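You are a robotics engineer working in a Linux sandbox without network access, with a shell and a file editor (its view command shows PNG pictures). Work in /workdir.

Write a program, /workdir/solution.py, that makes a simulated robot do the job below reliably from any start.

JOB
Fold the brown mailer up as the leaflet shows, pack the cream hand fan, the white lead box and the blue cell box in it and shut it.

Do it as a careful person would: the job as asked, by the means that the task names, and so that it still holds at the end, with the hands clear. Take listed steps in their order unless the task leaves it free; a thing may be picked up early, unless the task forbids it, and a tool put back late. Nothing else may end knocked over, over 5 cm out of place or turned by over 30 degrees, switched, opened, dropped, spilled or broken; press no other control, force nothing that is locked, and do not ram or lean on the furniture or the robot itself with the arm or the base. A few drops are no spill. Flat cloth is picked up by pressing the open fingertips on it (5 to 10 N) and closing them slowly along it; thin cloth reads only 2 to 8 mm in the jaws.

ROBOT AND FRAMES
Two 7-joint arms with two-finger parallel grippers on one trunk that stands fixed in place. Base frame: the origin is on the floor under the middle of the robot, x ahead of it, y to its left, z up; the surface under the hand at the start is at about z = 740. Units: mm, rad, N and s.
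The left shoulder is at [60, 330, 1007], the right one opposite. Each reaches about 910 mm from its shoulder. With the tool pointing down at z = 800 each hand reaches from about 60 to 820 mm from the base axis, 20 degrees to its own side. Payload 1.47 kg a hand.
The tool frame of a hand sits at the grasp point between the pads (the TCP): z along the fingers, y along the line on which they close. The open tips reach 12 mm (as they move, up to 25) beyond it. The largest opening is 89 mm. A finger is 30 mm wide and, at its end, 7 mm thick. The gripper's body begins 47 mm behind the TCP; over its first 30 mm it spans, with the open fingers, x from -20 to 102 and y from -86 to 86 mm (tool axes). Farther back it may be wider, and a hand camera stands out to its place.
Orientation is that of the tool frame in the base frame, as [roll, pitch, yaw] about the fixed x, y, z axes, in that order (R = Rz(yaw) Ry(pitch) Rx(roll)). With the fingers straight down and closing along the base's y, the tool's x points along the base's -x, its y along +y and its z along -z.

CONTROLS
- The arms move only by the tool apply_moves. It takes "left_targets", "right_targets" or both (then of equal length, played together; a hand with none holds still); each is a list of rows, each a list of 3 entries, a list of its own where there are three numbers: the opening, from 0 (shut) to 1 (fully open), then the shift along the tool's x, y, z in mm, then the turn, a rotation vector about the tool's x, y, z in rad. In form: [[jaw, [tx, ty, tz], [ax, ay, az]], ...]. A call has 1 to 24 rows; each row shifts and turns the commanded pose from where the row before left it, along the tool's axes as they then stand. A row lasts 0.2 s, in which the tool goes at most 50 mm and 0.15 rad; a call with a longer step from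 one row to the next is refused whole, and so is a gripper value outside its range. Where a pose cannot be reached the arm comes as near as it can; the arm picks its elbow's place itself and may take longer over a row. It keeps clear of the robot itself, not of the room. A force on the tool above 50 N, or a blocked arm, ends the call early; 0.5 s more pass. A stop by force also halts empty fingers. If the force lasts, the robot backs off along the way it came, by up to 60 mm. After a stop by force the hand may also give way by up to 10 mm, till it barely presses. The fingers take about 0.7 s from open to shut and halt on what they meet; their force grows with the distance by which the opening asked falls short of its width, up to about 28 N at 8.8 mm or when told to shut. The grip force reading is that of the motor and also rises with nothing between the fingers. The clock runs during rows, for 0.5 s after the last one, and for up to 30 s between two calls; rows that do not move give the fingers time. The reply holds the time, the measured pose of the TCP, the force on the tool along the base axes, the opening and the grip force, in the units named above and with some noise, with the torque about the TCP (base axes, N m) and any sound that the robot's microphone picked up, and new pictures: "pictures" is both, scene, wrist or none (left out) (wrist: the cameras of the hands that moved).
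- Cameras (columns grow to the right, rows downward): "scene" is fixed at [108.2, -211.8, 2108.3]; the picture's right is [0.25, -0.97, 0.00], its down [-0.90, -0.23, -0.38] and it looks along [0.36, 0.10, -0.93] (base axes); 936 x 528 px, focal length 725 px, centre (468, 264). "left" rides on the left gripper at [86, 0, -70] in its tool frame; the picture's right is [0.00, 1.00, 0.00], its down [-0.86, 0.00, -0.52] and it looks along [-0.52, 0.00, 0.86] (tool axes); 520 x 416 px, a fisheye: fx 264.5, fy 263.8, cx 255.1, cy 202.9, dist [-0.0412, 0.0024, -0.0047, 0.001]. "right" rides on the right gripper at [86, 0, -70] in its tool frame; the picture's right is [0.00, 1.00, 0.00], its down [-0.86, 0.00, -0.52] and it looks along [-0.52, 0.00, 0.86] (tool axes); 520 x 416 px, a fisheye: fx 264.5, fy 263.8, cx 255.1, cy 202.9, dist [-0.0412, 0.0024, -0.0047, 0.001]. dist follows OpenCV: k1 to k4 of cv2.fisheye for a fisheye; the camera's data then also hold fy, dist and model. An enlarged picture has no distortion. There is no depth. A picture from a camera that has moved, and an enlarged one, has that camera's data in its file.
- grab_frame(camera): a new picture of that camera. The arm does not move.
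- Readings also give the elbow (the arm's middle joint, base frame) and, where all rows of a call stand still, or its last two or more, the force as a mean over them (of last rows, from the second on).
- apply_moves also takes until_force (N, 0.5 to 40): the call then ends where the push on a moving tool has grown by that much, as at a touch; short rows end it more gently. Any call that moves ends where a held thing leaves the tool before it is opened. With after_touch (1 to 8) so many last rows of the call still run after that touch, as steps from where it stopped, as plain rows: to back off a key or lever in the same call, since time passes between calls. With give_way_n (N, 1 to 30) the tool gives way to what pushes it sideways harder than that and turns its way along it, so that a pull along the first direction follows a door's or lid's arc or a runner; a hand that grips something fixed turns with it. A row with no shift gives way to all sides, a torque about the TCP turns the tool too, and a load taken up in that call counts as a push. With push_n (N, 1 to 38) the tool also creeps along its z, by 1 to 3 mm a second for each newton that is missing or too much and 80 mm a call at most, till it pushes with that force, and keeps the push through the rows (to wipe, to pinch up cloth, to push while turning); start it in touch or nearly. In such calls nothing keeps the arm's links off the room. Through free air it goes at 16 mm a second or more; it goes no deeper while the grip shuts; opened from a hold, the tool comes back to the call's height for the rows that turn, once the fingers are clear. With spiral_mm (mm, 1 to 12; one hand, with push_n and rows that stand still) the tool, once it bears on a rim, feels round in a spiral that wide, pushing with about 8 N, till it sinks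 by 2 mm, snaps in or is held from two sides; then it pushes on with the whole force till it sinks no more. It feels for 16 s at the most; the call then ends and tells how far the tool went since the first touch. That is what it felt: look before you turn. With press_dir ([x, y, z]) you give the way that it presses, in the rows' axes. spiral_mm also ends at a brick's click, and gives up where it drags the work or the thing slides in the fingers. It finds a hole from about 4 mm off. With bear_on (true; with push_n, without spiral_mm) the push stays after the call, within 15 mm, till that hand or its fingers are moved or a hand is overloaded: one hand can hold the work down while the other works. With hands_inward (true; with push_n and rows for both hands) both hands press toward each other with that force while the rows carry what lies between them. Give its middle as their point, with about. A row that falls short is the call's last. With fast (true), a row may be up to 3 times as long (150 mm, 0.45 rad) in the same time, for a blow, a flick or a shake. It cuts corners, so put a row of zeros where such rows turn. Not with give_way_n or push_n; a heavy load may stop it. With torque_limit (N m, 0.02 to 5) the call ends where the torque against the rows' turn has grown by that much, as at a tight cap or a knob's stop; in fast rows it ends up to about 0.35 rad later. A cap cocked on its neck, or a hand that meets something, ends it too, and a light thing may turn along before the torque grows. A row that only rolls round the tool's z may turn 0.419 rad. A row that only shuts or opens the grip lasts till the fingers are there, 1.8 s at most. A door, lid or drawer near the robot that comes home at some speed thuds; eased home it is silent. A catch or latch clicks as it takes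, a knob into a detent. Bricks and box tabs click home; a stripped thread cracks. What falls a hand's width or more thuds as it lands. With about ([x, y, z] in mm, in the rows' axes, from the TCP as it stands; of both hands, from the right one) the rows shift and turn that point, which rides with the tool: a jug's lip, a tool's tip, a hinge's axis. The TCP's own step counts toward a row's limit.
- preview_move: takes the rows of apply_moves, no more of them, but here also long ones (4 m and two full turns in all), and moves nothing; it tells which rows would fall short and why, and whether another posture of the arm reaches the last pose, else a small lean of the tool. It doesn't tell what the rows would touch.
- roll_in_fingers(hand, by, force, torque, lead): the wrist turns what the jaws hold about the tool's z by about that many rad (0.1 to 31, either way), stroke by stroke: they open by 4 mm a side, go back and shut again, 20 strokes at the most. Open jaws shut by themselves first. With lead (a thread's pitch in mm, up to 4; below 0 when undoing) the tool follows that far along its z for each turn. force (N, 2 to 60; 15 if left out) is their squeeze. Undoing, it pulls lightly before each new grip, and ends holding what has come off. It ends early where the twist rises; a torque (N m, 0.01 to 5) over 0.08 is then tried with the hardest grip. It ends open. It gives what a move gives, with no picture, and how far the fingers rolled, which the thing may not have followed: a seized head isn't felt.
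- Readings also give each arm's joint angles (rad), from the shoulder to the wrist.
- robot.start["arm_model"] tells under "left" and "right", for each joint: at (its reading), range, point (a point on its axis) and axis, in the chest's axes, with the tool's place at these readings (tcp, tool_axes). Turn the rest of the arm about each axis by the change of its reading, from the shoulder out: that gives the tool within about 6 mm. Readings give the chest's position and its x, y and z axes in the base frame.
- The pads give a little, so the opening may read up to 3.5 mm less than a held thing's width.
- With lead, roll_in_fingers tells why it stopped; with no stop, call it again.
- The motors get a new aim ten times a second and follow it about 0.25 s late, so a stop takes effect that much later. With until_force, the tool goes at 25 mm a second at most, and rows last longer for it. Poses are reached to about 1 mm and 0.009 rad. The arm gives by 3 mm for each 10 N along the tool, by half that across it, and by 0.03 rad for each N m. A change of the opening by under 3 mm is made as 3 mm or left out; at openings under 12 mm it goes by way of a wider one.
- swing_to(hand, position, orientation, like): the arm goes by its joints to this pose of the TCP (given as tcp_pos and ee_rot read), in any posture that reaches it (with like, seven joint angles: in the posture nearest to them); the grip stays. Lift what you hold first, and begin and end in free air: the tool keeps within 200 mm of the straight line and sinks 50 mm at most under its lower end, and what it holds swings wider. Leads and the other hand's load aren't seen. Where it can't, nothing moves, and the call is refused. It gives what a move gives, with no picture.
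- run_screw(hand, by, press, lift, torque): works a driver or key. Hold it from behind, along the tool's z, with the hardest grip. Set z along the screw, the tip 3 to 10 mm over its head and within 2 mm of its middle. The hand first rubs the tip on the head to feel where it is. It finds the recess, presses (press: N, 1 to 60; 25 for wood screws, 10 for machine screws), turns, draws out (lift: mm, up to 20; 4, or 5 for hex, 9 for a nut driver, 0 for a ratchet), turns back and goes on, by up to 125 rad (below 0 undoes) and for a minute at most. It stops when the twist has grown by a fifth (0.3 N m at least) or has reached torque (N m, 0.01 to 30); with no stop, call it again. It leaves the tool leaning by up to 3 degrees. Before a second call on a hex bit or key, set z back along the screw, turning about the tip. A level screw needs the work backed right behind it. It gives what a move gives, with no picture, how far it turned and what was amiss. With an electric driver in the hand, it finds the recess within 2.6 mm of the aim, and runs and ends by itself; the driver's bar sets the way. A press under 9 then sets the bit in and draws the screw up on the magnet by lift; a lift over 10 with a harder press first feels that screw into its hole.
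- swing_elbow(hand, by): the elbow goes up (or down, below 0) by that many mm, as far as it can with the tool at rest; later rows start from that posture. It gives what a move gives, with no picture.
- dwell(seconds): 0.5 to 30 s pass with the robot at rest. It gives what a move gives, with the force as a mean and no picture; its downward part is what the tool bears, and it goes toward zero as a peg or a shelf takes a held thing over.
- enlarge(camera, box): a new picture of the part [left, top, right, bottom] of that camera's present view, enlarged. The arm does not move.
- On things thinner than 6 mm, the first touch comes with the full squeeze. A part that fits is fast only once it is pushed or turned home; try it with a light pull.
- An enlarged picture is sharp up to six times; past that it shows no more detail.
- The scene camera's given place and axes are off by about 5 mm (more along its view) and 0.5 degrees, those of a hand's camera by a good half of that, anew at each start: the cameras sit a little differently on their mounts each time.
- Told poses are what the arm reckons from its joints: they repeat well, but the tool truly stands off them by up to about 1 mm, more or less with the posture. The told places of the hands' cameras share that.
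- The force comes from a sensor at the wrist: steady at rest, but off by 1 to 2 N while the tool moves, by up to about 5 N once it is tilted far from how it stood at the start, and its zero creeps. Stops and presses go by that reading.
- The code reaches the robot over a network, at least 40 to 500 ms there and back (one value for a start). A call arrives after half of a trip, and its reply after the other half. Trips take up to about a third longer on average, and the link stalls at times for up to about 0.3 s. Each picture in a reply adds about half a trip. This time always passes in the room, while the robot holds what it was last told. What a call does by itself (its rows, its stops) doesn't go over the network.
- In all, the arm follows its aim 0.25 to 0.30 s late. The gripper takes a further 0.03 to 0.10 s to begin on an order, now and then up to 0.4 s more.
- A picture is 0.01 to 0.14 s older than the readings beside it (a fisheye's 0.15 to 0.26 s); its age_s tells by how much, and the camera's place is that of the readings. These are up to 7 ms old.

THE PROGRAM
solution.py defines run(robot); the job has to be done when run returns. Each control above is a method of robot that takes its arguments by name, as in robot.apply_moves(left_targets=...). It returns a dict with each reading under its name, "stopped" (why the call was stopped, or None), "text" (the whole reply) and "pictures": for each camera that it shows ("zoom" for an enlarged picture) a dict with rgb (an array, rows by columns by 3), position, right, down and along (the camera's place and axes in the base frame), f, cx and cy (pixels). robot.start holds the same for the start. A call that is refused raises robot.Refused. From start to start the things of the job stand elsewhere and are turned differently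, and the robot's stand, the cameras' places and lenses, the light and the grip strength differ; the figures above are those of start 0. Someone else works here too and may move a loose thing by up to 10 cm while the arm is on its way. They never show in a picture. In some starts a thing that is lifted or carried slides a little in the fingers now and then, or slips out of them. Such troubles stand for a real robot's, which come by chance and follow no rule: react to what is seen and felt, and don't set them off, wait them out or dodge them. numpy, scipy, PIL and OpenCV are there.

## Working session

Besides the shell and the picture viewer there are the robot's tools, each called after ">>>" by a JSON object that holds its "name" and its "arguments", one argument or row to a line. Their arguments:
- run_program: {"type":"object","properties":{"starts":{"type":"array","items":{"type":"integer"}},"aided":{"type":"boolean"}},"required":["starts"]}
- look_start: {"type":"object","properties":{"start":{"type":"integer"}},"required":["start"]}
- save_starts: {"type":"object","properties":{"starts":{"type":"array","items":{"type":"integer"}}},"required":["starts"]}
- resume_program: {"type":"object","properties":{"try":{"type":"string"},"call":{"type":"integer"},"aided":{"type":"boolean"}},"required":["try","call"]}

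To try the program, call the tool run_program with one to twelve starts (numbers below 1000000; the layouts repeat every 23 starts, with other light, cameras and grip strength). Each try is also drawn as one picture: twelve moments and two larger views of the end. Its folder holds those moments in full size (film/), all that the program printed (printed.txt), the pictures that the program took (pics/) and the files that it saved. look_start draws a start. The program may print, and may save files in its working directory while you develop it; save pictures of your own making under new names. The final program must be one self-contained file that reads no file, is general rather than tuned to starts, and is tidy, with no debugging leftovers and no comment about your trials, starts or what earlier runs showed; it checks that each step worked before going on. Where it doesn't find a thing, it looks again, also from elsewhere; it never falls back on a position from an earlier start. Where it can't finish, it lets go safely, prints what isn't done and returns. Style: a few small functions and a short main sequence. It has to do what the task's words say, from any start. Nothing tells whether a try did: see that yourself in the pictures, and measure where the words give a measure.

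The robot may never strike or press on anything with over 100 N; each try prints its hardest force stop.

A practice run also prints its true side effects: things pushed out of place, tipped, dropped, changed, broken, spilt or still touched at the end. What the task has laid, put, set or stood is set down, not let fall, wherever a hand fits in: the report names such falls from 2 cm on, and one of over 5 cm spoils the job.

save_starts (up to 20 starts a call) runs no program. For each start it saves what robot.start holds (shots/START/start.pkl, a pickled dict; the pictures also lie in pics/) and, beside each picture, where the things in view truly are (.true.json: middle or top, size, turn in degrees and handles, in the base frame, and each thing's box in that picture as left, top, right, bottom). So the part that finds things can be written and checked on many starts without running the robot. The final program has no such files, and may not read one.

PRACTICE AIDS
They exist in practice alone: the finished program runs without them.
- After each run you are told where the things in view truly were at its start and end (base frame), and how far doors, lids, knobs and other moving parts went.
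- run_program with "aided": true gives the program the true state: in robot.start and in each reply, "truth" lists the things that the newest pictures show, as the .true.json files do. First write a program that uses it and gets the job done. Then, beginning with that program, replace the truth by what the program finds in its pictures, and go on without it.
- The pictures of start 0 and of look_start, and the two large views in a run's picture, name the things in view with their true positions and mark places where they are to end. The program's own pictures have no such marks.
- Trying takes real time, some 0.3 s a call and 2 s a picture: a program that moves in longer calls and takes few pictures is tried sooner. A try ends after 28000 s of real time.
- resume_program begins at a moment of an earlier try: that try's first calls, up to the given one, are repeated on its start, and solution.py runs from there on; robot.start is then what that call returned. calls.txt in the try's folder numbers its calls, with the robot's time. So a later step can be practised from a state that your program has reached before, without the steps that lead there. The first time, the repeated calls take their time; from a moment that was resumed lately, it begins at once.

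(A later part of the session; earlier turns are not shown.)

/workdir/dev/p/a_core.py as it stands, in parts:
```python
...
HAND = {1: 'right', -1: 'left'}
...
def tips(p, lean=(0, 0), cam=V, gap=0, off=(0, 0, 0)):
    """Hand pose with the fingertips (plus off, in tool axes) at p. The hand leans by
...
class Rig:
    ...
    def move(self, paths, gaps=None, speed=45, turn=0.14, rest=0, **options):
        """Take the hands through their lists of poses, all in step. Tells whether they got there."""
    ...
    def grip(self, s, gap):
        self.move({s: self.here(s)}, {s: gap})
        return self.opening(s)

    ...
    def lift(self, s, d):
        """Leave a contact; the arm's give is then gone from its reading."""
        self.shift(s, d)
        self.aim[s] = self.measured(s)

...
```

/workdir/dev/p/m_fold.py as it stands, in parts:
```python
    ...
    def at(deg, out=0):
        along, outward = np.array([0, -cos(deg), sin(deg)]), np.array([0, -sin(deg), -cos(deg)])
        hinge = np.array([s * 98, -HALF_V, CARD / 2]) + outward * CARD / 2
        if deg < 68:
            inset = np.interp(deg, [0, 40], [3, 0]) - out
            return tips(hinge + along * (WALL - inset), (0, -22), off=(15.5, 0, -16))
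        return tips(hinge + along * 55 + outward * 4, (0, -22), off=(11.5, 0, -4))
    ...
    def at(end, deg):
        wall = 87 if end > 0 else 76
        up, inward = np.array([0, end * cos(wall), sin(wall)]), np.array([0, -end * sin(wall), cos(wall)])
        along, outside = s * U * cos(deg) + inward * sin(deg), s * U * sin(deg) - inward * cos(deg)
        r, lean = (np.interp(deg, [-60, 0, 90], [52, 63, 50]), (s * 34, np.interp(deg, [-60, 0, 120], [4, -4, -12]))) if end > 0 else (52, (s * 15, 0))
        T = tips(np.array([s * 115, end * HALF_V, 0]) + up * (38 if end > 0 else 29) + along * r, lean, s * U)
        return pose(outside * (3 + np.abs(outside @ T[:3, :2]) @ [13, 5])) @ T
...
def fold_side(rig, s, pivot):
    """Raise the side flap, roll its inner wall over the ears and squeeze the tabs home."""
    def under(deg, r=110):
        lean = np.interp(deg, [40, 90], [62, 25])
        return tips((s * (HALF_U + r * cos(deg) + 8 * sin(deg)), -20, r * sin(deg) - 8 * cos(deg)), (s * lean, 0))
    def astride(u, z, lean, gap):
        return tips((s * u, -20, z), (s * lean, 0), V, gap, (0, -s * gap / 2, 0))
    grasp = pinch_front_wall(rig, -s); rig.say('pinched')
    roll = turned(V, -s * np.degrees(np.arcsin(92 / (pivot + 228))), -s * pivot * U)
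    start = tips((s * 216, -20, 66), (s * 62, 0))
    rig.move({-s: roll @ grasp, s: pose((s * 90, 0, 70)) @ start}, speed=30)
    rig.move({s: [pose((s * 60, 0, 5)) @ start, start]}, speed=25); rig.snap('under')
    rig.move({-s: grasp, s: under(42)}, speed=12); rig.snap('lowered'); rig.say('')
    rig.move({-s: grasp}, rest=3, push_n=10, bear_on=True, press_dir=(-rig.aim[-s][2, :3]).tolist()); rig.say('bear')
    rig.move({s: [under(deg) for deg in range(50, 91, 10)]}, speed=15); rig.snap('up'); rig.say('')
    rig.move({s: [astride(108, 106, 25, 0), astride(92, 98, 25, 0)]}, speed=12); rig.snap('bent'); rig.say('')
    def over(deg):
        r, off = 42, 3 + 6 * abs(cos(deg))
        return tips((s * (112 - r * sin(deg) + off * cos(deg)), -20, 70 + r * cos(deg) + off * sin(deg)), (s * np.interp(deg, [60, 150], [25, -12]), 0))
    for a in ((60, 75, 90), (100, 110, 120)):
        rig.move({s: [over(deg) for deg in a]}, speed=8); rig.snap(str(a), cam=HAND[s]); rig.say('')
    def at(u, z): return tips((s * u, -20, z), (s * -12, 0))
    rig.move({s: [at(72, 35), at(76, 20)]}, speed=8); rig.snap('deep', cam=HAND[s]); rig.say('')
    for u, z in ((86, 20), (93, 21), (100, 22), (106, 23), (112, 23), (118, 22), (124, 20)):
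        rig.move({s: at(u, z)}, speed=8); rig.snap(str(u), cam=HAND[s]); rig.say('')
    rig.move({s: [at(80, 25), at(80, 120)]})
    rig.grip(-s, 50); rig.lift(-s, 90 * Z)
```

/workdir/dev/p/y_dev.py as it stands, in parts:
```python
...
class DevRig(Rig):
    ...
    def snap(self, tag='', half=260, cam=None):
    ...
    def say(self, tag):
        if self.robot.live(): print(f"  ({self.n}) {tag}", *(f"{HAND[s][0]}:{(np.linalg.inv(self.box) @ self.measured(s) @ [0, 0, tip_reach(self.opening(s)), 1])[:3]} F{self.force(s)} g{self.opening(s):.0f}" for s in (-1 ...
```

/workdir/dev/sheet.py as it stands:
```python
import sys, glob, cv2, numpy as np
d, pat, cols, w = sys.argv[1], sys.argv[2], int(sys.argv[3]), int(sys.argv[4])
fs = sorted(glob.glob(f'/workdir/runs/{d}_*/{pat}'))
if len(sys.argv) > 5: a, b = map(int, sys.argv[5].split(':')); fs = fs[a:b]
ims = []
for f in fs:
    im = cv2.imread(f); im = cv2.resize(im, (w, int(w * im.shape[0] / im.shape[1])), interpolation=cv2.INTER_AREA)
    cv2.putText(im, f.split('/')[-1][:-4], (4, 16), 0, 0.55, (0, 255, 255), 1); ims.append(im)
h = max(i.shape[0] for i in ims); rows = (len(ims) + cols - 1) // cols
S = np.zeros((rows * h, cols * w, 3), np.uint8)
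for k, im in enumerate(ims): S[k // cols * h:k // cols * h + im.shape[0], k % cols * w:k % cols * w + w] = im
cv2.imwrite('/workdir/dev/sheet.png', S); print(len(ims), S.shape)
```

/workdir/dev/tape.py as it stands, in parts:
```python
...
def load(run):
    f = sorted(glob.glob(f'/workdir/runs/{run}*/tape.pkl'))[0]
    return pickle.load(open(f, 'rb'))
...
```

>>> {"name": "resume_program", "arguments": {
  "try": "033_start5",
  "call": 111,
  "aided": true
}}

```text
start 5: the program ran to its end; ended at 199 s after 20 calls; force stops 0; side effects: none; picture: runs/034_start5/film.png
truly, at the start (base frame, mm): brown mailer middle [514.0, 52.0, 741.0], turned -69.0 degrees; cream hand fan middle [646.0, 377.0, 761.0], turned -78.0 degrees; brown mailer inside top [518.0, 54.0, 743.0], turned -69.0 degrees; white lead box middle [451.0, -251.0, 750.0], turned 117.0 degrees; blue cell box middle [658.0, -346.0, 751.0], turned -169.0 degrees; brown mailer left wall top middle [445.0, 229.0, 741.0], turned to 0.0 degrees (shut 90.0, open 0.0); brown mailer left outer wall middle [458.0, 194.0, 741.0], turned to 0.0 degrees (shut 90.0, open 0.0); brown mailer left inner wall middle [432.0, 263.0, 741.0], turned to 0.0 degrees (shut 90.0, open 0.0); brown mailer left front ear middle [358.0, 152.0, 741.0], turned to -0.0 degrees (shut 90.0, open 0.0); brown mailer right front ear middle [467.0, -127.0, 741.0], turned to -0.0 degrees (shut 90.0, open 0.0); brown mailer left back ear middle [561.0, 232.0, 741.0], turned to 0.0 degrees (shut 90.0, open 0.0); brown mailer right wall top middle [583.0, -125.0, 741.0], turned to 0.0 degrees (shut 90.0, open 0.0); brown mailer right inner wall middle [596.0, -159.0, 741.0], turned to 0.0 degrees (shut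 90.0, open 0.0); brown mailer right outer wall middle [569.0, -90.0, 741.0], turned to 0.0 degrees (shut 90.0, open 0.0); brown mailer front wall middle [411.0, 12.0, 741.0], turned to 0.0 degrees (shut 90.0, open 0.0); brown mailer back wall middle [617.0, 92.0, 741.0], turned to -0.0 degrees (shut 90.0, open 0.0)
truly, at the end (base frame, mm): brown mailer middle [502.0, 50.0, 741.0], turned -73.0 degrees; cream hand fan middle [646.0, 377.0, 761.0], turned -78.0 degrees; brown mailer inside top [506.0, 51.0, 743.0], turned -73.0 degrees; white lead box middle [451.0, -251.0, 750.0], turned 117.0 degrees; blue cell box middle [658.0, -346.0, 751.0], turned -169.0 degrees; brown mailer left inner wall middle [462.0, 178.0, 820.0], turned to 36.7 degrees (shut 90.0, open 0.0); brown mailer left front ear middle [416.0, 149.0, 782.0], turned to 80.5 degrees (shut 90.0, open 0.0); brown mailer left lid wing middle [544.0, 202.0, 887.0], turned to 8.6 degrees (shut 90.0, open 0.0); brown mailer right front ear middle [488.0, -83.0, 782.0], turned to 76.8 degrees (shut 90.0, open 0.0); brown mailer left wall top middle [454.0, 204.0, 796.0], turned to 56.7 degrees (shut 90.0, open 0.0); brown mailer lid middle [587.0, 76.0, 884.0], turned to -1.2 degrees (shut 90.0, open 0.0); brown mailer left back ear middle [509.0, 176.0, 777.0], turned to 83.6 degrees (shut 90.0, open 0.0); brown mailer front wall middle [420.0, 24.0, 774.0], turned to 74.5 degrees (shut 90.0, open 0.0); brown mailer left outer wall middle [460.0, 184.0, 767.0], turned to 49.2 degrees (shut 90.0, open 0.0); brown mailer back wall middle [577.0, 73.0, 776.0], turned to 85.5 degrees (shut 90.0, open 0.0); brown mailer tuck flap middle [597.0, 79.0, 989.0], turned to -0.0 degrees (shut 90.0, open 0.0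)
truly, parts that move: brown mailer left wall top turns from 90 (shut) to 0 (open) degrees: 0 at the start, 0 to 98.4 on the way, 56.7 at the end; brown mailer left outer wall turns from 90 (shut) to 0 (open) degrees: 0 at the start, 0 to 90.4 on the way, 49.2 at the end; brown mailer left inner wall turns from 90 (shut) to 0 (open) degrees: 0 at the start, 0 to 67.2 on the way, 36.7 at the end; brown mailer left front ear turns from 90 (shut) to 0 (open) degrees: -0 at the start, -5.7 to 150.6 on the way, 80.5 at the end; brown mailer right front ear turns from 90 (shut) to 0 (open) degrees: -0 at the start, -3.8 to 149.8 on the way, 76.8 at the end; brown mailer left back ear turns from 90 (shut) to 0 (open) degrees: 0 at the start, -42 to 143.9 on the way, 83.6 at the end; brown mailer right wall top turns from 90 (shut) to 0 (open) degrees: 0 at the start, 0 to 2.1 on the way, 1 at the end; brown mailer right inner wall turns from 90 (shut) to 0 (open) degrees: 0 at the start, 0 to 1.8 on the way, 1.8 at the end
[111] (100, 110, 120) t=185 d=(2,2,0) -1deg t0 bw=86 fw=90 lbe=90 lfe=90 liw=15 llw=9 low=90 lwt=98 rbe=78 rfe=77 row=1
  (111)  l:[-71.8 -19.7  55.3] F[ 0.4 -1.1  3.8] g0 r:[ 60.2 -74.9  42.8] F[-0.2 -1.2 10.2] g3
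[113] deep t=187 d=(2,2,0) -1deg t0 bw=86 fw=90 lbe=90 lfe=90 liw=49 low=90 lwt=98 rbe=78 rfe=77 row=1 rwt=1
  (113)  l:[-73.9 -19.7  21.4] F[2.7 0.  2. ] g0 r:[ 60.  -75.1  42.7] F[-0.2 -0.7  9.1] g3
[115] 86 t=188 d=(1,2,0) 0deg t0 bw=86 fw=90 lbe=90 lfe=90 liw=61 llw=9 low=90 lwt=98 rbe=78 rfe=77 row=1
  (115)  l:[-83.7 -21.1  20.3] F[ 3.7 -0.6 -0.5] g0 r:[ 59.5 -75.1  42.8] F[-0.7 -0.9  9.5] g3
[117] 93 t=189 d=(-2,2,1) 0deg t0 bw=86 fw=90 lbe=90 lfe=90 liw=64 llw=9 low=89 lwt=98 rbe=78 rfe=77 row=1
  (117)  l:[-88.7 -21.   21.4] F[ 6.7 -1.4 -0.5] g0 r:[ 57.5 -74.9  42.7] F[-3.5  0.4  8.8] g3
[119] 100 t=190 d=(-6,2,1) 1deg t0 bw=86 fw=90 lbe=90 lfe=90 liw=64 llw=9 low=89 lwt=98 rbe=78 rfe=77
  (119)  l:[-93.4 -21.9  22.8] F[10.1 -2.2 -1. ] g0 r:[ 54.1 -74.6  42.6] F[-7.4  0.7 10.4] g3
[121] 106 t=191 d=(-9,2,1) 1deg t0 bw=86 fw=90 lbe=90 lfe=90 liw=65 llw=9 low=89 lwt=97 rbe=78 rfe=77
  (121)  l:[-96.4 -22.2  24. ] F[15.4 -3.1 -2. ] g0 r:[ 51.5 -74.5  42.6] F[-11.9   2.1   9.7] g3
[123] 112 t=192 d=(-12,1,2) 1deg t1 bw=86 fw=90 lbe=90 lfe=90 liw=65 llw=9 low=89 lwt=97 rbe=78 rfe=77
  (123)  l:[-99.5 -23.2  25.5] F[18.2 -3.6 -2.5] g0 r:[ 48.6 -74.4  43.3] F[-15.5   2.9   9.9] g3
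[125] 118 t=193 d=(-16,1,2) 1deg t1 bw=86 fw=90 lbe=90 lfe=90 liw=66 llw=9 low=89 lwt=96 rbe=78 rfe=77
  (125)  l:[-102.8  -23.5   25.2] F[22.8 -5.2 -0.9] g0 r:[ 45.8 -74.3  42.9] F[-19.8   5.1   7.7] g3
[127] 124 t=194 d=(-18,1,1) 2deg t0 bw=86 fw=90 lbe=90 lfe=90 liw=67 llw=9 low=89 lwt=95 rbe=78 rfe=77
  (127)  l:[-105.4  -24.    25. ] F[27.  -6.   0.2] g0 r:[ 43.4 -74.2  43.1] F[-23.4   5.3   8. ] g3
[131] side t=199 d=(-2,4,0) 0deg t0 bw=86 fw=74 lbe=84 lfe=80 liw=37 llw=9 low=49 lwt=57 l=-1 rfe=77
```

```bash
cd /workdir; ls runs/034_start5/pics/*.png; python3 dev/sheet.py 034 'pics/*left*.png' 3 520 0:9
```

```text
runs/034_start5/pics/142_left.png
runs/034_start5/pics/144_left.png
runs/034_start5/pics/146_left.png
runs/034_start5/pics/148_left.png
runs/034_start5/pics/151_left.png
runs/034_start5/pics/153_left.png
runs/034_start5/pics/155_left.png
runs/034_start5/pics/157_left.png
runs/034_start5/pics/159_left.png
runs/034_start5/pics/163_zoom.png
9 (1248, 1560, 3)
```

View /workdir/dev/sheet.png

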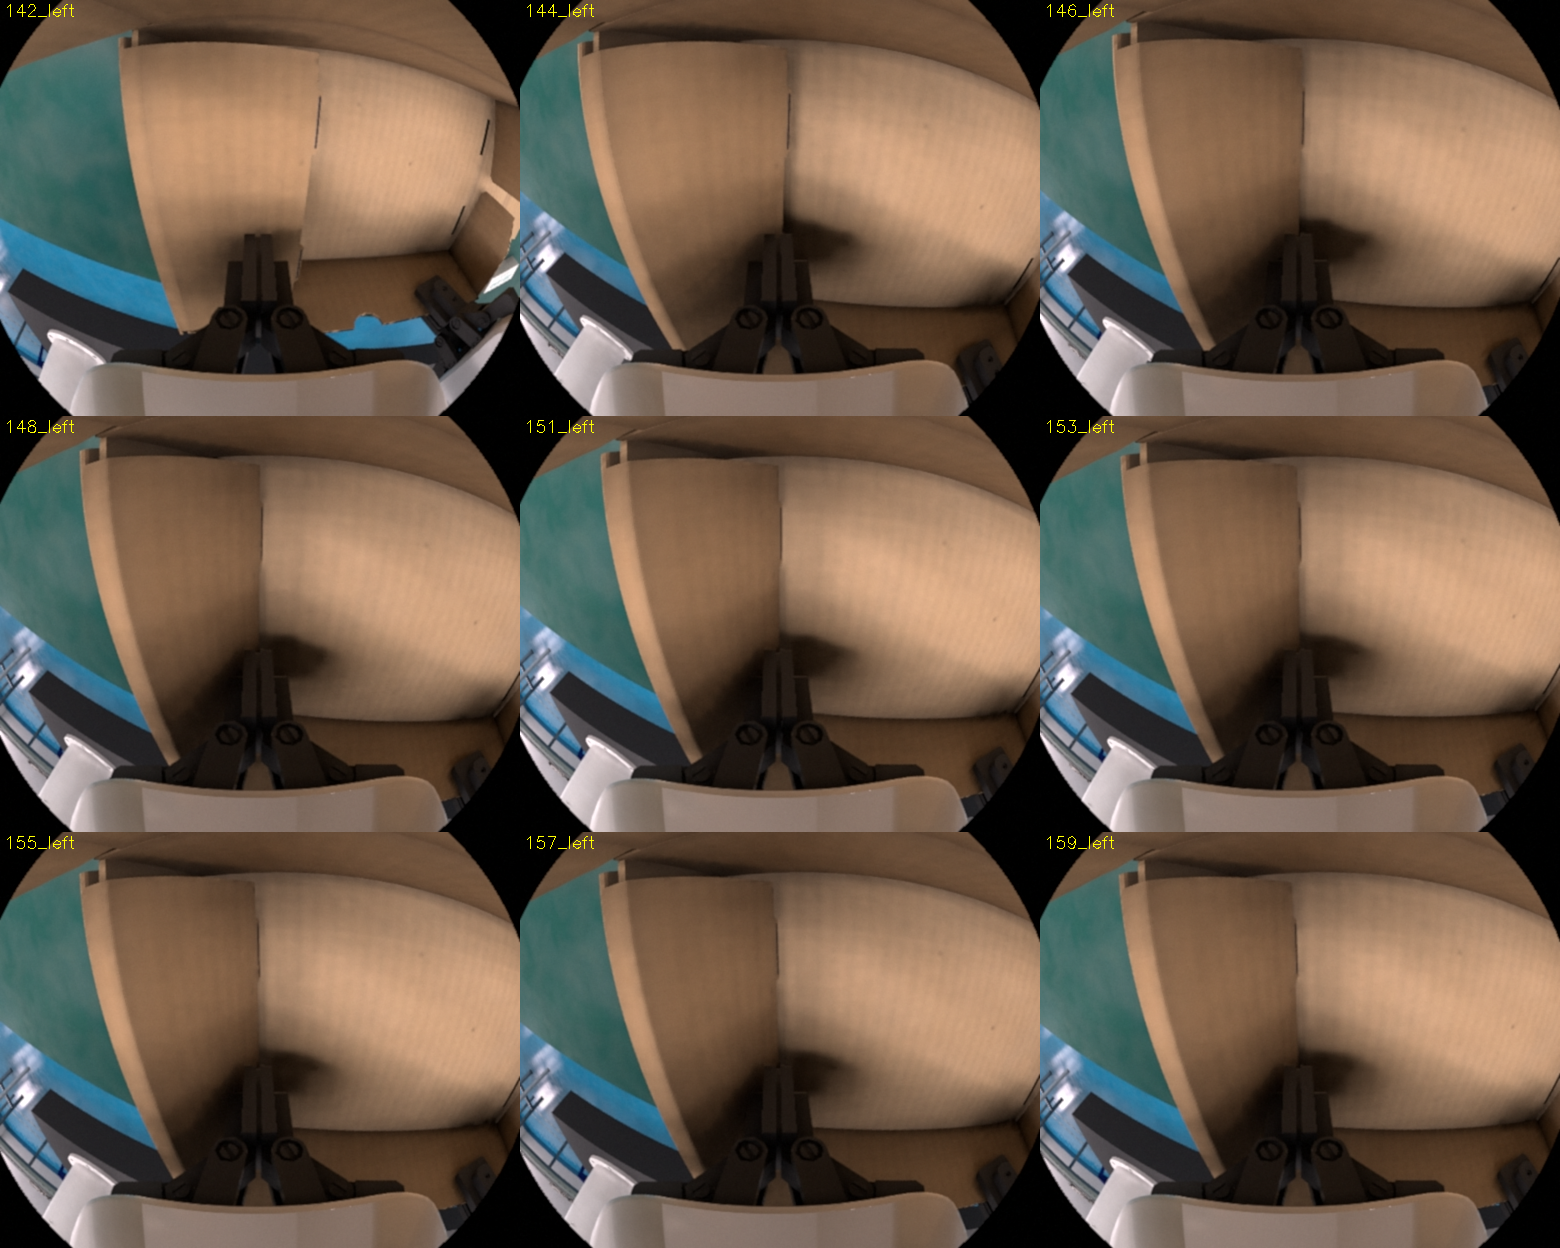

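```bash
cd /workdir; python3 - <<'E'
p='dev/p/m_fold.py'; t=open(p).read()
a=t.index("    def at(u, z): return tips((s * u, -20, z), (s * -12, 0))"); b=t.index("    rig.grip(-s, 50); rig.lift(-s, 90 * Z)")
t=t[:a]+'''    def at(u, z, lean=-30): return tips((s * u, -20, z), (s * lean, -6))
    rig.move({s: [at(70, 35, -15), at(72, 18, -25), at(80, 10)]}, speed=8); rig.snap('deep'); rig.say('')
    for u, z in ((95, 10), (105, 11), (113, 12), (120, 13), (126, 13), (132, 13), (138, 13), (144, 12)):
        rig.move({s: at(u, z)}, speed=8); rig.snap(str(u), cam=HAND[s]); rig.say('')
    rig.move({s: [at(80, 15), at(80, 120, 0)]})
'''+t[b:]
open(p,'w').write(t)
E
dev/rp 033 111
```

```text
REPLAY = ('033_start5', 111)
```

>>> {"name": "resume_program", "arguments": {
  "try": "033_start5",
  "call": 111,
  "aided": true
}}

```text
start 5: the program ran to its end; ended at 200 s after 22 calls; force stops 0; side effects: none; picture: runs/035_start5/film.png
truly, at the start (base frame, mm): brown mailer middle [514.0, 52.0, 741.0], turned -69.0 degrees; cream hand fan middle [646.0, 377.0, 761.0], turned -78.0 degrees; brown mailer inside top [518.0, 54.0, 743.0], turned -69.0 degrees; white lead box middle [451.0, -251.0, 750.0], turned 117.0 degrees; blue cell box middle [658.0, -346.0, 751.0], turned -169.0 degrees; brown mailer left wall top middle [445.0, 229.0, 741.0], turned to 0.0 degrees (shut 90.0, open 0.0); brown mailer left outer wall middle [458.0, 194.0, 741.0], turned to 0.0 degrees (shut 90.0, open 0.0); brown mailer left inner wall middle [432.0, 263.0, 741.0], turned to 0.0 degrees (shut 90.0, open 0.0); brown mailer left front ear middle [358.0, 152.0, 741.0], turned to -0.0 degrees (shut 90.0, open 0.0); brown mailer right front ear middle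 [467.0, -127.0, 741.0], turned to -0.0 degrees (shut 90.0, open 0.0); brown mailer left back ear middle [561.0, 232.0, 741.0], turned to 0.0 degrees (shut 90.0, open 0.0); brown mailer right wall top middle [583.0, -125.0, 741.0], turned to 0.0 degrees (shut 90.0, open 0.0); brown mailer right inner wall middle [596.0, -159.0, 741.0], turned to 0.0 degrees (shut 90.0, open 0.0); brown mailer right outer wall middle [569.0, -90.0, 741.0], turned to 0.0 degrees (shut 90.0, open 0.0); brown mailer front wall middle [411.0, 12.0, 741.0], turned to 0.0 degrees (shut 90.0, open 0.0); brown mailer back wall middle [617.0, 92.0, 741.0], turned to -0.0 degrees (shut 90.0, open 0.0)
truly, at the end (base frame, mm): brown mailer middle [502.0, 50.0, 741.0], turned -73.0 degrees; cream hand fan middle [646.0, 377.0, 761.0], turned -78.0 degrees; brown mailer inside top [506.0, 51.0, 743.0], turned -73.0 degrees; white lead box middle [451.0, -251.0, 750.0], turned 117.0 degrees; blue cell box middle [658.0, -346.0, 751.0], turned -169.0 degrees; brown mailer left front ear middle [428.0, 147.0, 775.0], turned to 89.6 degrees (shut 90.0, open 0.0); brown mailer left inner wall middle [470.0, 156.0, 777.0], turned to 99.1 degrees (shut 90.0, open 0.0); brown mailer left outer wall middle [468.0, 163.0, 776.0], turned to 89.7 degrees (shut 90.0, open 0.0); brown mailer left wall top middle [469.0, 160.0, 810.0], turned to 80.2 degrees (shut 90.0, open 0.0); brown mailer right front ear middle [497.0, -80.0, 775.0], turned to 76.7 degrees (shut 90.0, open 0.0); brown mailer front wall middle [428.0, 27.0, 775.0], turned to 88.6 degrees (shut 90.0, open 0.0); brown mailer left back ear middle [511.0, 173.0, 777.0], turned to 89.6 degrees (shut 90.0, open 0.0); brown mailer back wall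 middle [578.0, 73.0, 776.0], turned to 86.1 degrees (shut 90.0, open 0.0); brown mailer right outer wall middle [547.0, -96.0, 742.0], turned to 0.3 degrees (shut 90.0, open 0.0); brown mailer right back ear middle [581.0, -54.0, 777.0], turned to 78.1 degrees (shut 90.0, open 0.0); brown mailer right wall top middle [558.0, -132.0, 742.0], turned to 1.0 degrees (shut 90.0, open 0.0)
truly, parts that move: brown mailer left wall top turns from 90 (shut) to 0 (open) degrees: 0 at the start, 0 to 98.3 on the way, 80.2 at the end; brown mailer left outer wall turns from 90 (shut) to 0 (open) degrees: 0 at the start, 0 to 89.9 on the way, 89.7 at the end; brown mailer left inner wall turns from 90 (shut) to 0 (open) degrees: 0 at the start, 0 to 109.5 on the way, 99.1 at the end; brown mailer left front ear turns from 90 (shut) to 0 (open) degrees: -0 at the start, -0 to 89.7 on the way, 89.6 at the end; brown mailer right front ear turns from 90 (shut) to 0 (open) degrees: -0 at the start, -0 to 76.8 on the way, 76.7 at the end; brown mailer left back ear turns from 90 (shut) to 0 (open) degrees: 0 at the start, 0 to 89.7 on the way, 89.6 at the end; brown mailer right wall top turns from 90 (shut) to 0 (open) degrees: 0 at the start, 0 to 1 on the way, 1 at the end; brown mailer right inner wall turns from 90 (shut) to 0 (open) degrees: 0 at the start, 0 to 0 on the way, 0 at the end
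fe=77 row=1
  (111)  l:[-71.8 -19.7  55.3] F[ 0.4 -1.1  3.8] g0 r:[ 60.2 -74.9  42.8] F[-0.2 -1.2 10.2] g3
SHORT 187.6 ['left hand out of reach, approached as far as the arm can: row 8 (row 8: the arm would meet the other arm; short by 5.0 mm and 0.052 rad)']
[113] deep t=188 d=(2,2,0) -1deg t0 bw=86 fw=90 lbe=90 lfe=90 liw=50 low=90 lwt=98 rbe=78 rfe=77 row=1 rwt=1
  (113)  l:[-72.7 -19.5  16.6] F[ 1.5 -0.5  1.3] g0 r:[ 60.  -74.7  42.9] F[-0.2 -0.9  9.6] g3
[115] 95 t=189 d=(-2,2,0) 0deg t0 bw=86 fw=90 lbe=90 lfe=90 liw=64 low=89 lwt=98 rbe=78 rfe=77 row=1 rwt=1
  (115)  l:[-89.8 -20.3  12.6] F[ 8.2 -0.4  3.8] g0 r:[ 57.9 -75.1  42.8] F[-2.7 -0.   9.4] g3
[117] 105 t=190 d=(-8,1,1) 1deg t0 bw=86 fw=90 lbe=90 lfe=90 liw=64 low=89 lwt=97 rbe=78 rfe=77 rwt=1
  (117)  l:[-96.3 -21.9  12.7] F[13.2 -1.5 -1. ] g0 r:[ 52.4 -74.6  42.6] F[-10.8   1.4   9.5] g3
[119] 113 t=191 d=(-12,1,1) 1deg t0 bw=86 fw=90 lbe=90 lfe=90 liw=68 low=89 lwt=94 rbe=78 rfe=77 rwt=1
  (119)  l:[-100.9  -22.8   14. ] F[18.5 -3.  -1. ] g0 r:[ 48.6 -74.6  42.8] F[-15.3   2.4   9.6] g3
[121] 120 t=192 d=(-13,1,1) 1deg t0 bw=86 fw=89 lbe=90 lfe=90 liw=89 low=89 lwt=80 rbe=78 rfe=77 rwt=1
  (121)  l:[-107.1  -22.5   16. ] F[18.1 -3.   1.2] g0 r:[ 47.9 -75.   42.5] F[-16.5   2.8   8.3] g3
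[123] 126 t=193 d=(-14,1,0) 1deg t0 bw=86 fw=89 lbe=90 lfe=90 liw=97 low=89 lwt=75 rbe=78 rfe=77 rwt=1
  (123)  l:[-110.5  -22.8   16.9] F[21.6 -3.4  1.4] g0 r:[ 47.2 -74.7  42.7] F[-17.4   2.6   9.8] g3
[125] 132 t=194 d=(-16,1,0) 2deg t0 bw=86 fw=89 lbe=90 lfe=90 liw=104 llw=9 low=90 lwt=71 rbe=78 rfe=77
  (125)  l:[-114.8  -23.3   17. ] F[23.5 -4.5  1.1] g0 r:[ 45.1 -75.   42.5] F[-20.6   4.2   7.1] g3
[127] 138 t=195 d=(-17,1,0) 2deg t0 bw=86 fw=89 lbe=90 lfe=90 liw=109 llw=9 low=90 lwt=71 rbe=78 rfe=77
  (127)  l:[-120.   -22.8   17.5] F[25.1 -4.4  2.1] g0 r:[ 44.9 -75.   42.5] F[-20.7   3.5   9.6] g3
[129] 144 t=196 d=(-21,1,0) 2deg t0 bw=86 fw=89 lbe=90 lfe=90 liw=108 llw=9 low=90 lwt=72 rbe=78 rfe=77
  (129)  l:[-122.9  -23.2   17.4] F[28.9 -4.7  2.8] g0 r:[ 41.9 -74.4  42.5] F[-24.6   3.2   9.7] g3
SHORT 197.0 ['left hand out of reach, approached as far as the arm can: row 2 (row 2: the arm would meet the other arm; short by 8.0 mm and 0.0 rad)']
SHORT 199.4 ['right hand out of reach, approached as far as the arm can: row 1 (row 1: the arm would meet the other arm; short by 43.0 mm and 0.0 rad)']
[133] side t=199 d=(-2,4,0) 0deg t0 bw=86 fw=89 lbe=90 lfe=90 liw=99 low=90 lwt=80 rbe=78 rfe=77 rwt=1
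```

```bash
cd /workdir; cat dev/tape.py; python3 - <<'E'
import pickle,zlib
L=pickle.load(open('runs/035_start5/tape.pkl','rb'))
for i in range(120,len(L)):
    r=pickle.loads(zlib.decompress(L[i][1]))
    print(i,L[i][0],[l for l in r['text'].split('\n') if not l.startswith(('left_','right_','chest','time'))][:3])
print(r.keys())
E
```

```text
import pickle, zlib, glob, numpy as np
from scipy.spatial.transform import Rotation as Rot
np.set_printoptions(precision=1, suppress=True, linewidth=200)
def load(run):
    f = sorted(glob.glob(f'/workdir/runs/{run}*/tape.pkl'))[0]
    return pickle.load(open(f, 'rb'))
def get(t, n): return pickle.loads(zlib.decompress(t[n][1]))
def hand(t, n, h):
    while h + '_tcp_pos' not in get(t, n): n -= 1
    r = get(t, n); T = np.eye(4); T[:3, :3] = Rot.from_euler('xyz', r[h + '_ee_rot']).as_matrix(); T[:3, 3] = r[h + '_tcp_pos']
    return T, r[h + '_finger_gap'], r[h + '_joint angles']
def proj(c, P):
    d = np.asarray(P, float) - c['position']; x, y, z = d @ c['right'], d @ c['down'], d @ c['along']
    if 'dist' in c and c.get('model') == 'fisheye':
        r = np.hypot(x, y) + 1e-9; th = np.arctan2(r, z); k = c['dist']
        m = th * (1 + k[0] * th**2 + k[1] * th**4 + k[2] * th**6 + k[3] * th**8) / r
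        return np.stack([c['cx'] + c['f'] * m * x, c['cy'] + c['fy'] * m * y], -1)
    return np.stack([c['cx'] + c['f'] * x / z, c['cy'] + c['f'] * y / z], -1)
120 apply_moves ["left joints allow a turn about the tool's z of: [4.363, -2.793]"]
121 grab_frame ['taken']
122 apply_moves ["left joints allow a turn about the tool's z of: [4.363, -2.793]"]
123 grab_frame ['taken']
124 apply_moves ["left joints allow a turn about the tool's z of: [4.363, -2.967]"]
125 grab_frame ['taken']
126 apply_moves ["left joints allow a turn about the tool's z of: [4.363, -2.967]"]
127 grab_frame ['taken']
128 apply_moves ["left joints allow a turn about the tool's z of: [4.363, -2.967]"]
129 grab_frame ['taken']
130 apply_moves ['left hand out of reach, approached as far as the arm can: row 2 (row 2: the arm would meet the other arm; short by 8.0 mm and 0.0 rad)', "left joints allow a turn about the tool's z of: [4.363, -1.92]", 'the left wrist leant on something, up to 5 N']
131 apply_moves ["right joints allow a turn about the tool's z of: [0.0, -0.698]"]
132 apply_moves ['right hand out of reach, approached as far as the arm can: row 1 (row 1: the arm would meet the other arm; short by 43.0 mm and 0.0 rad)', "right joints allow a turn about the tool's z of: [0.0, -0.524]"]
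133 enlarge ['2.15 times; it has an f, cx and cy of its own']
dict_keys(['stopped', 'text', '2.15 times; it has an f, cx and cy of its own', 'truth', 'pictures'])
```

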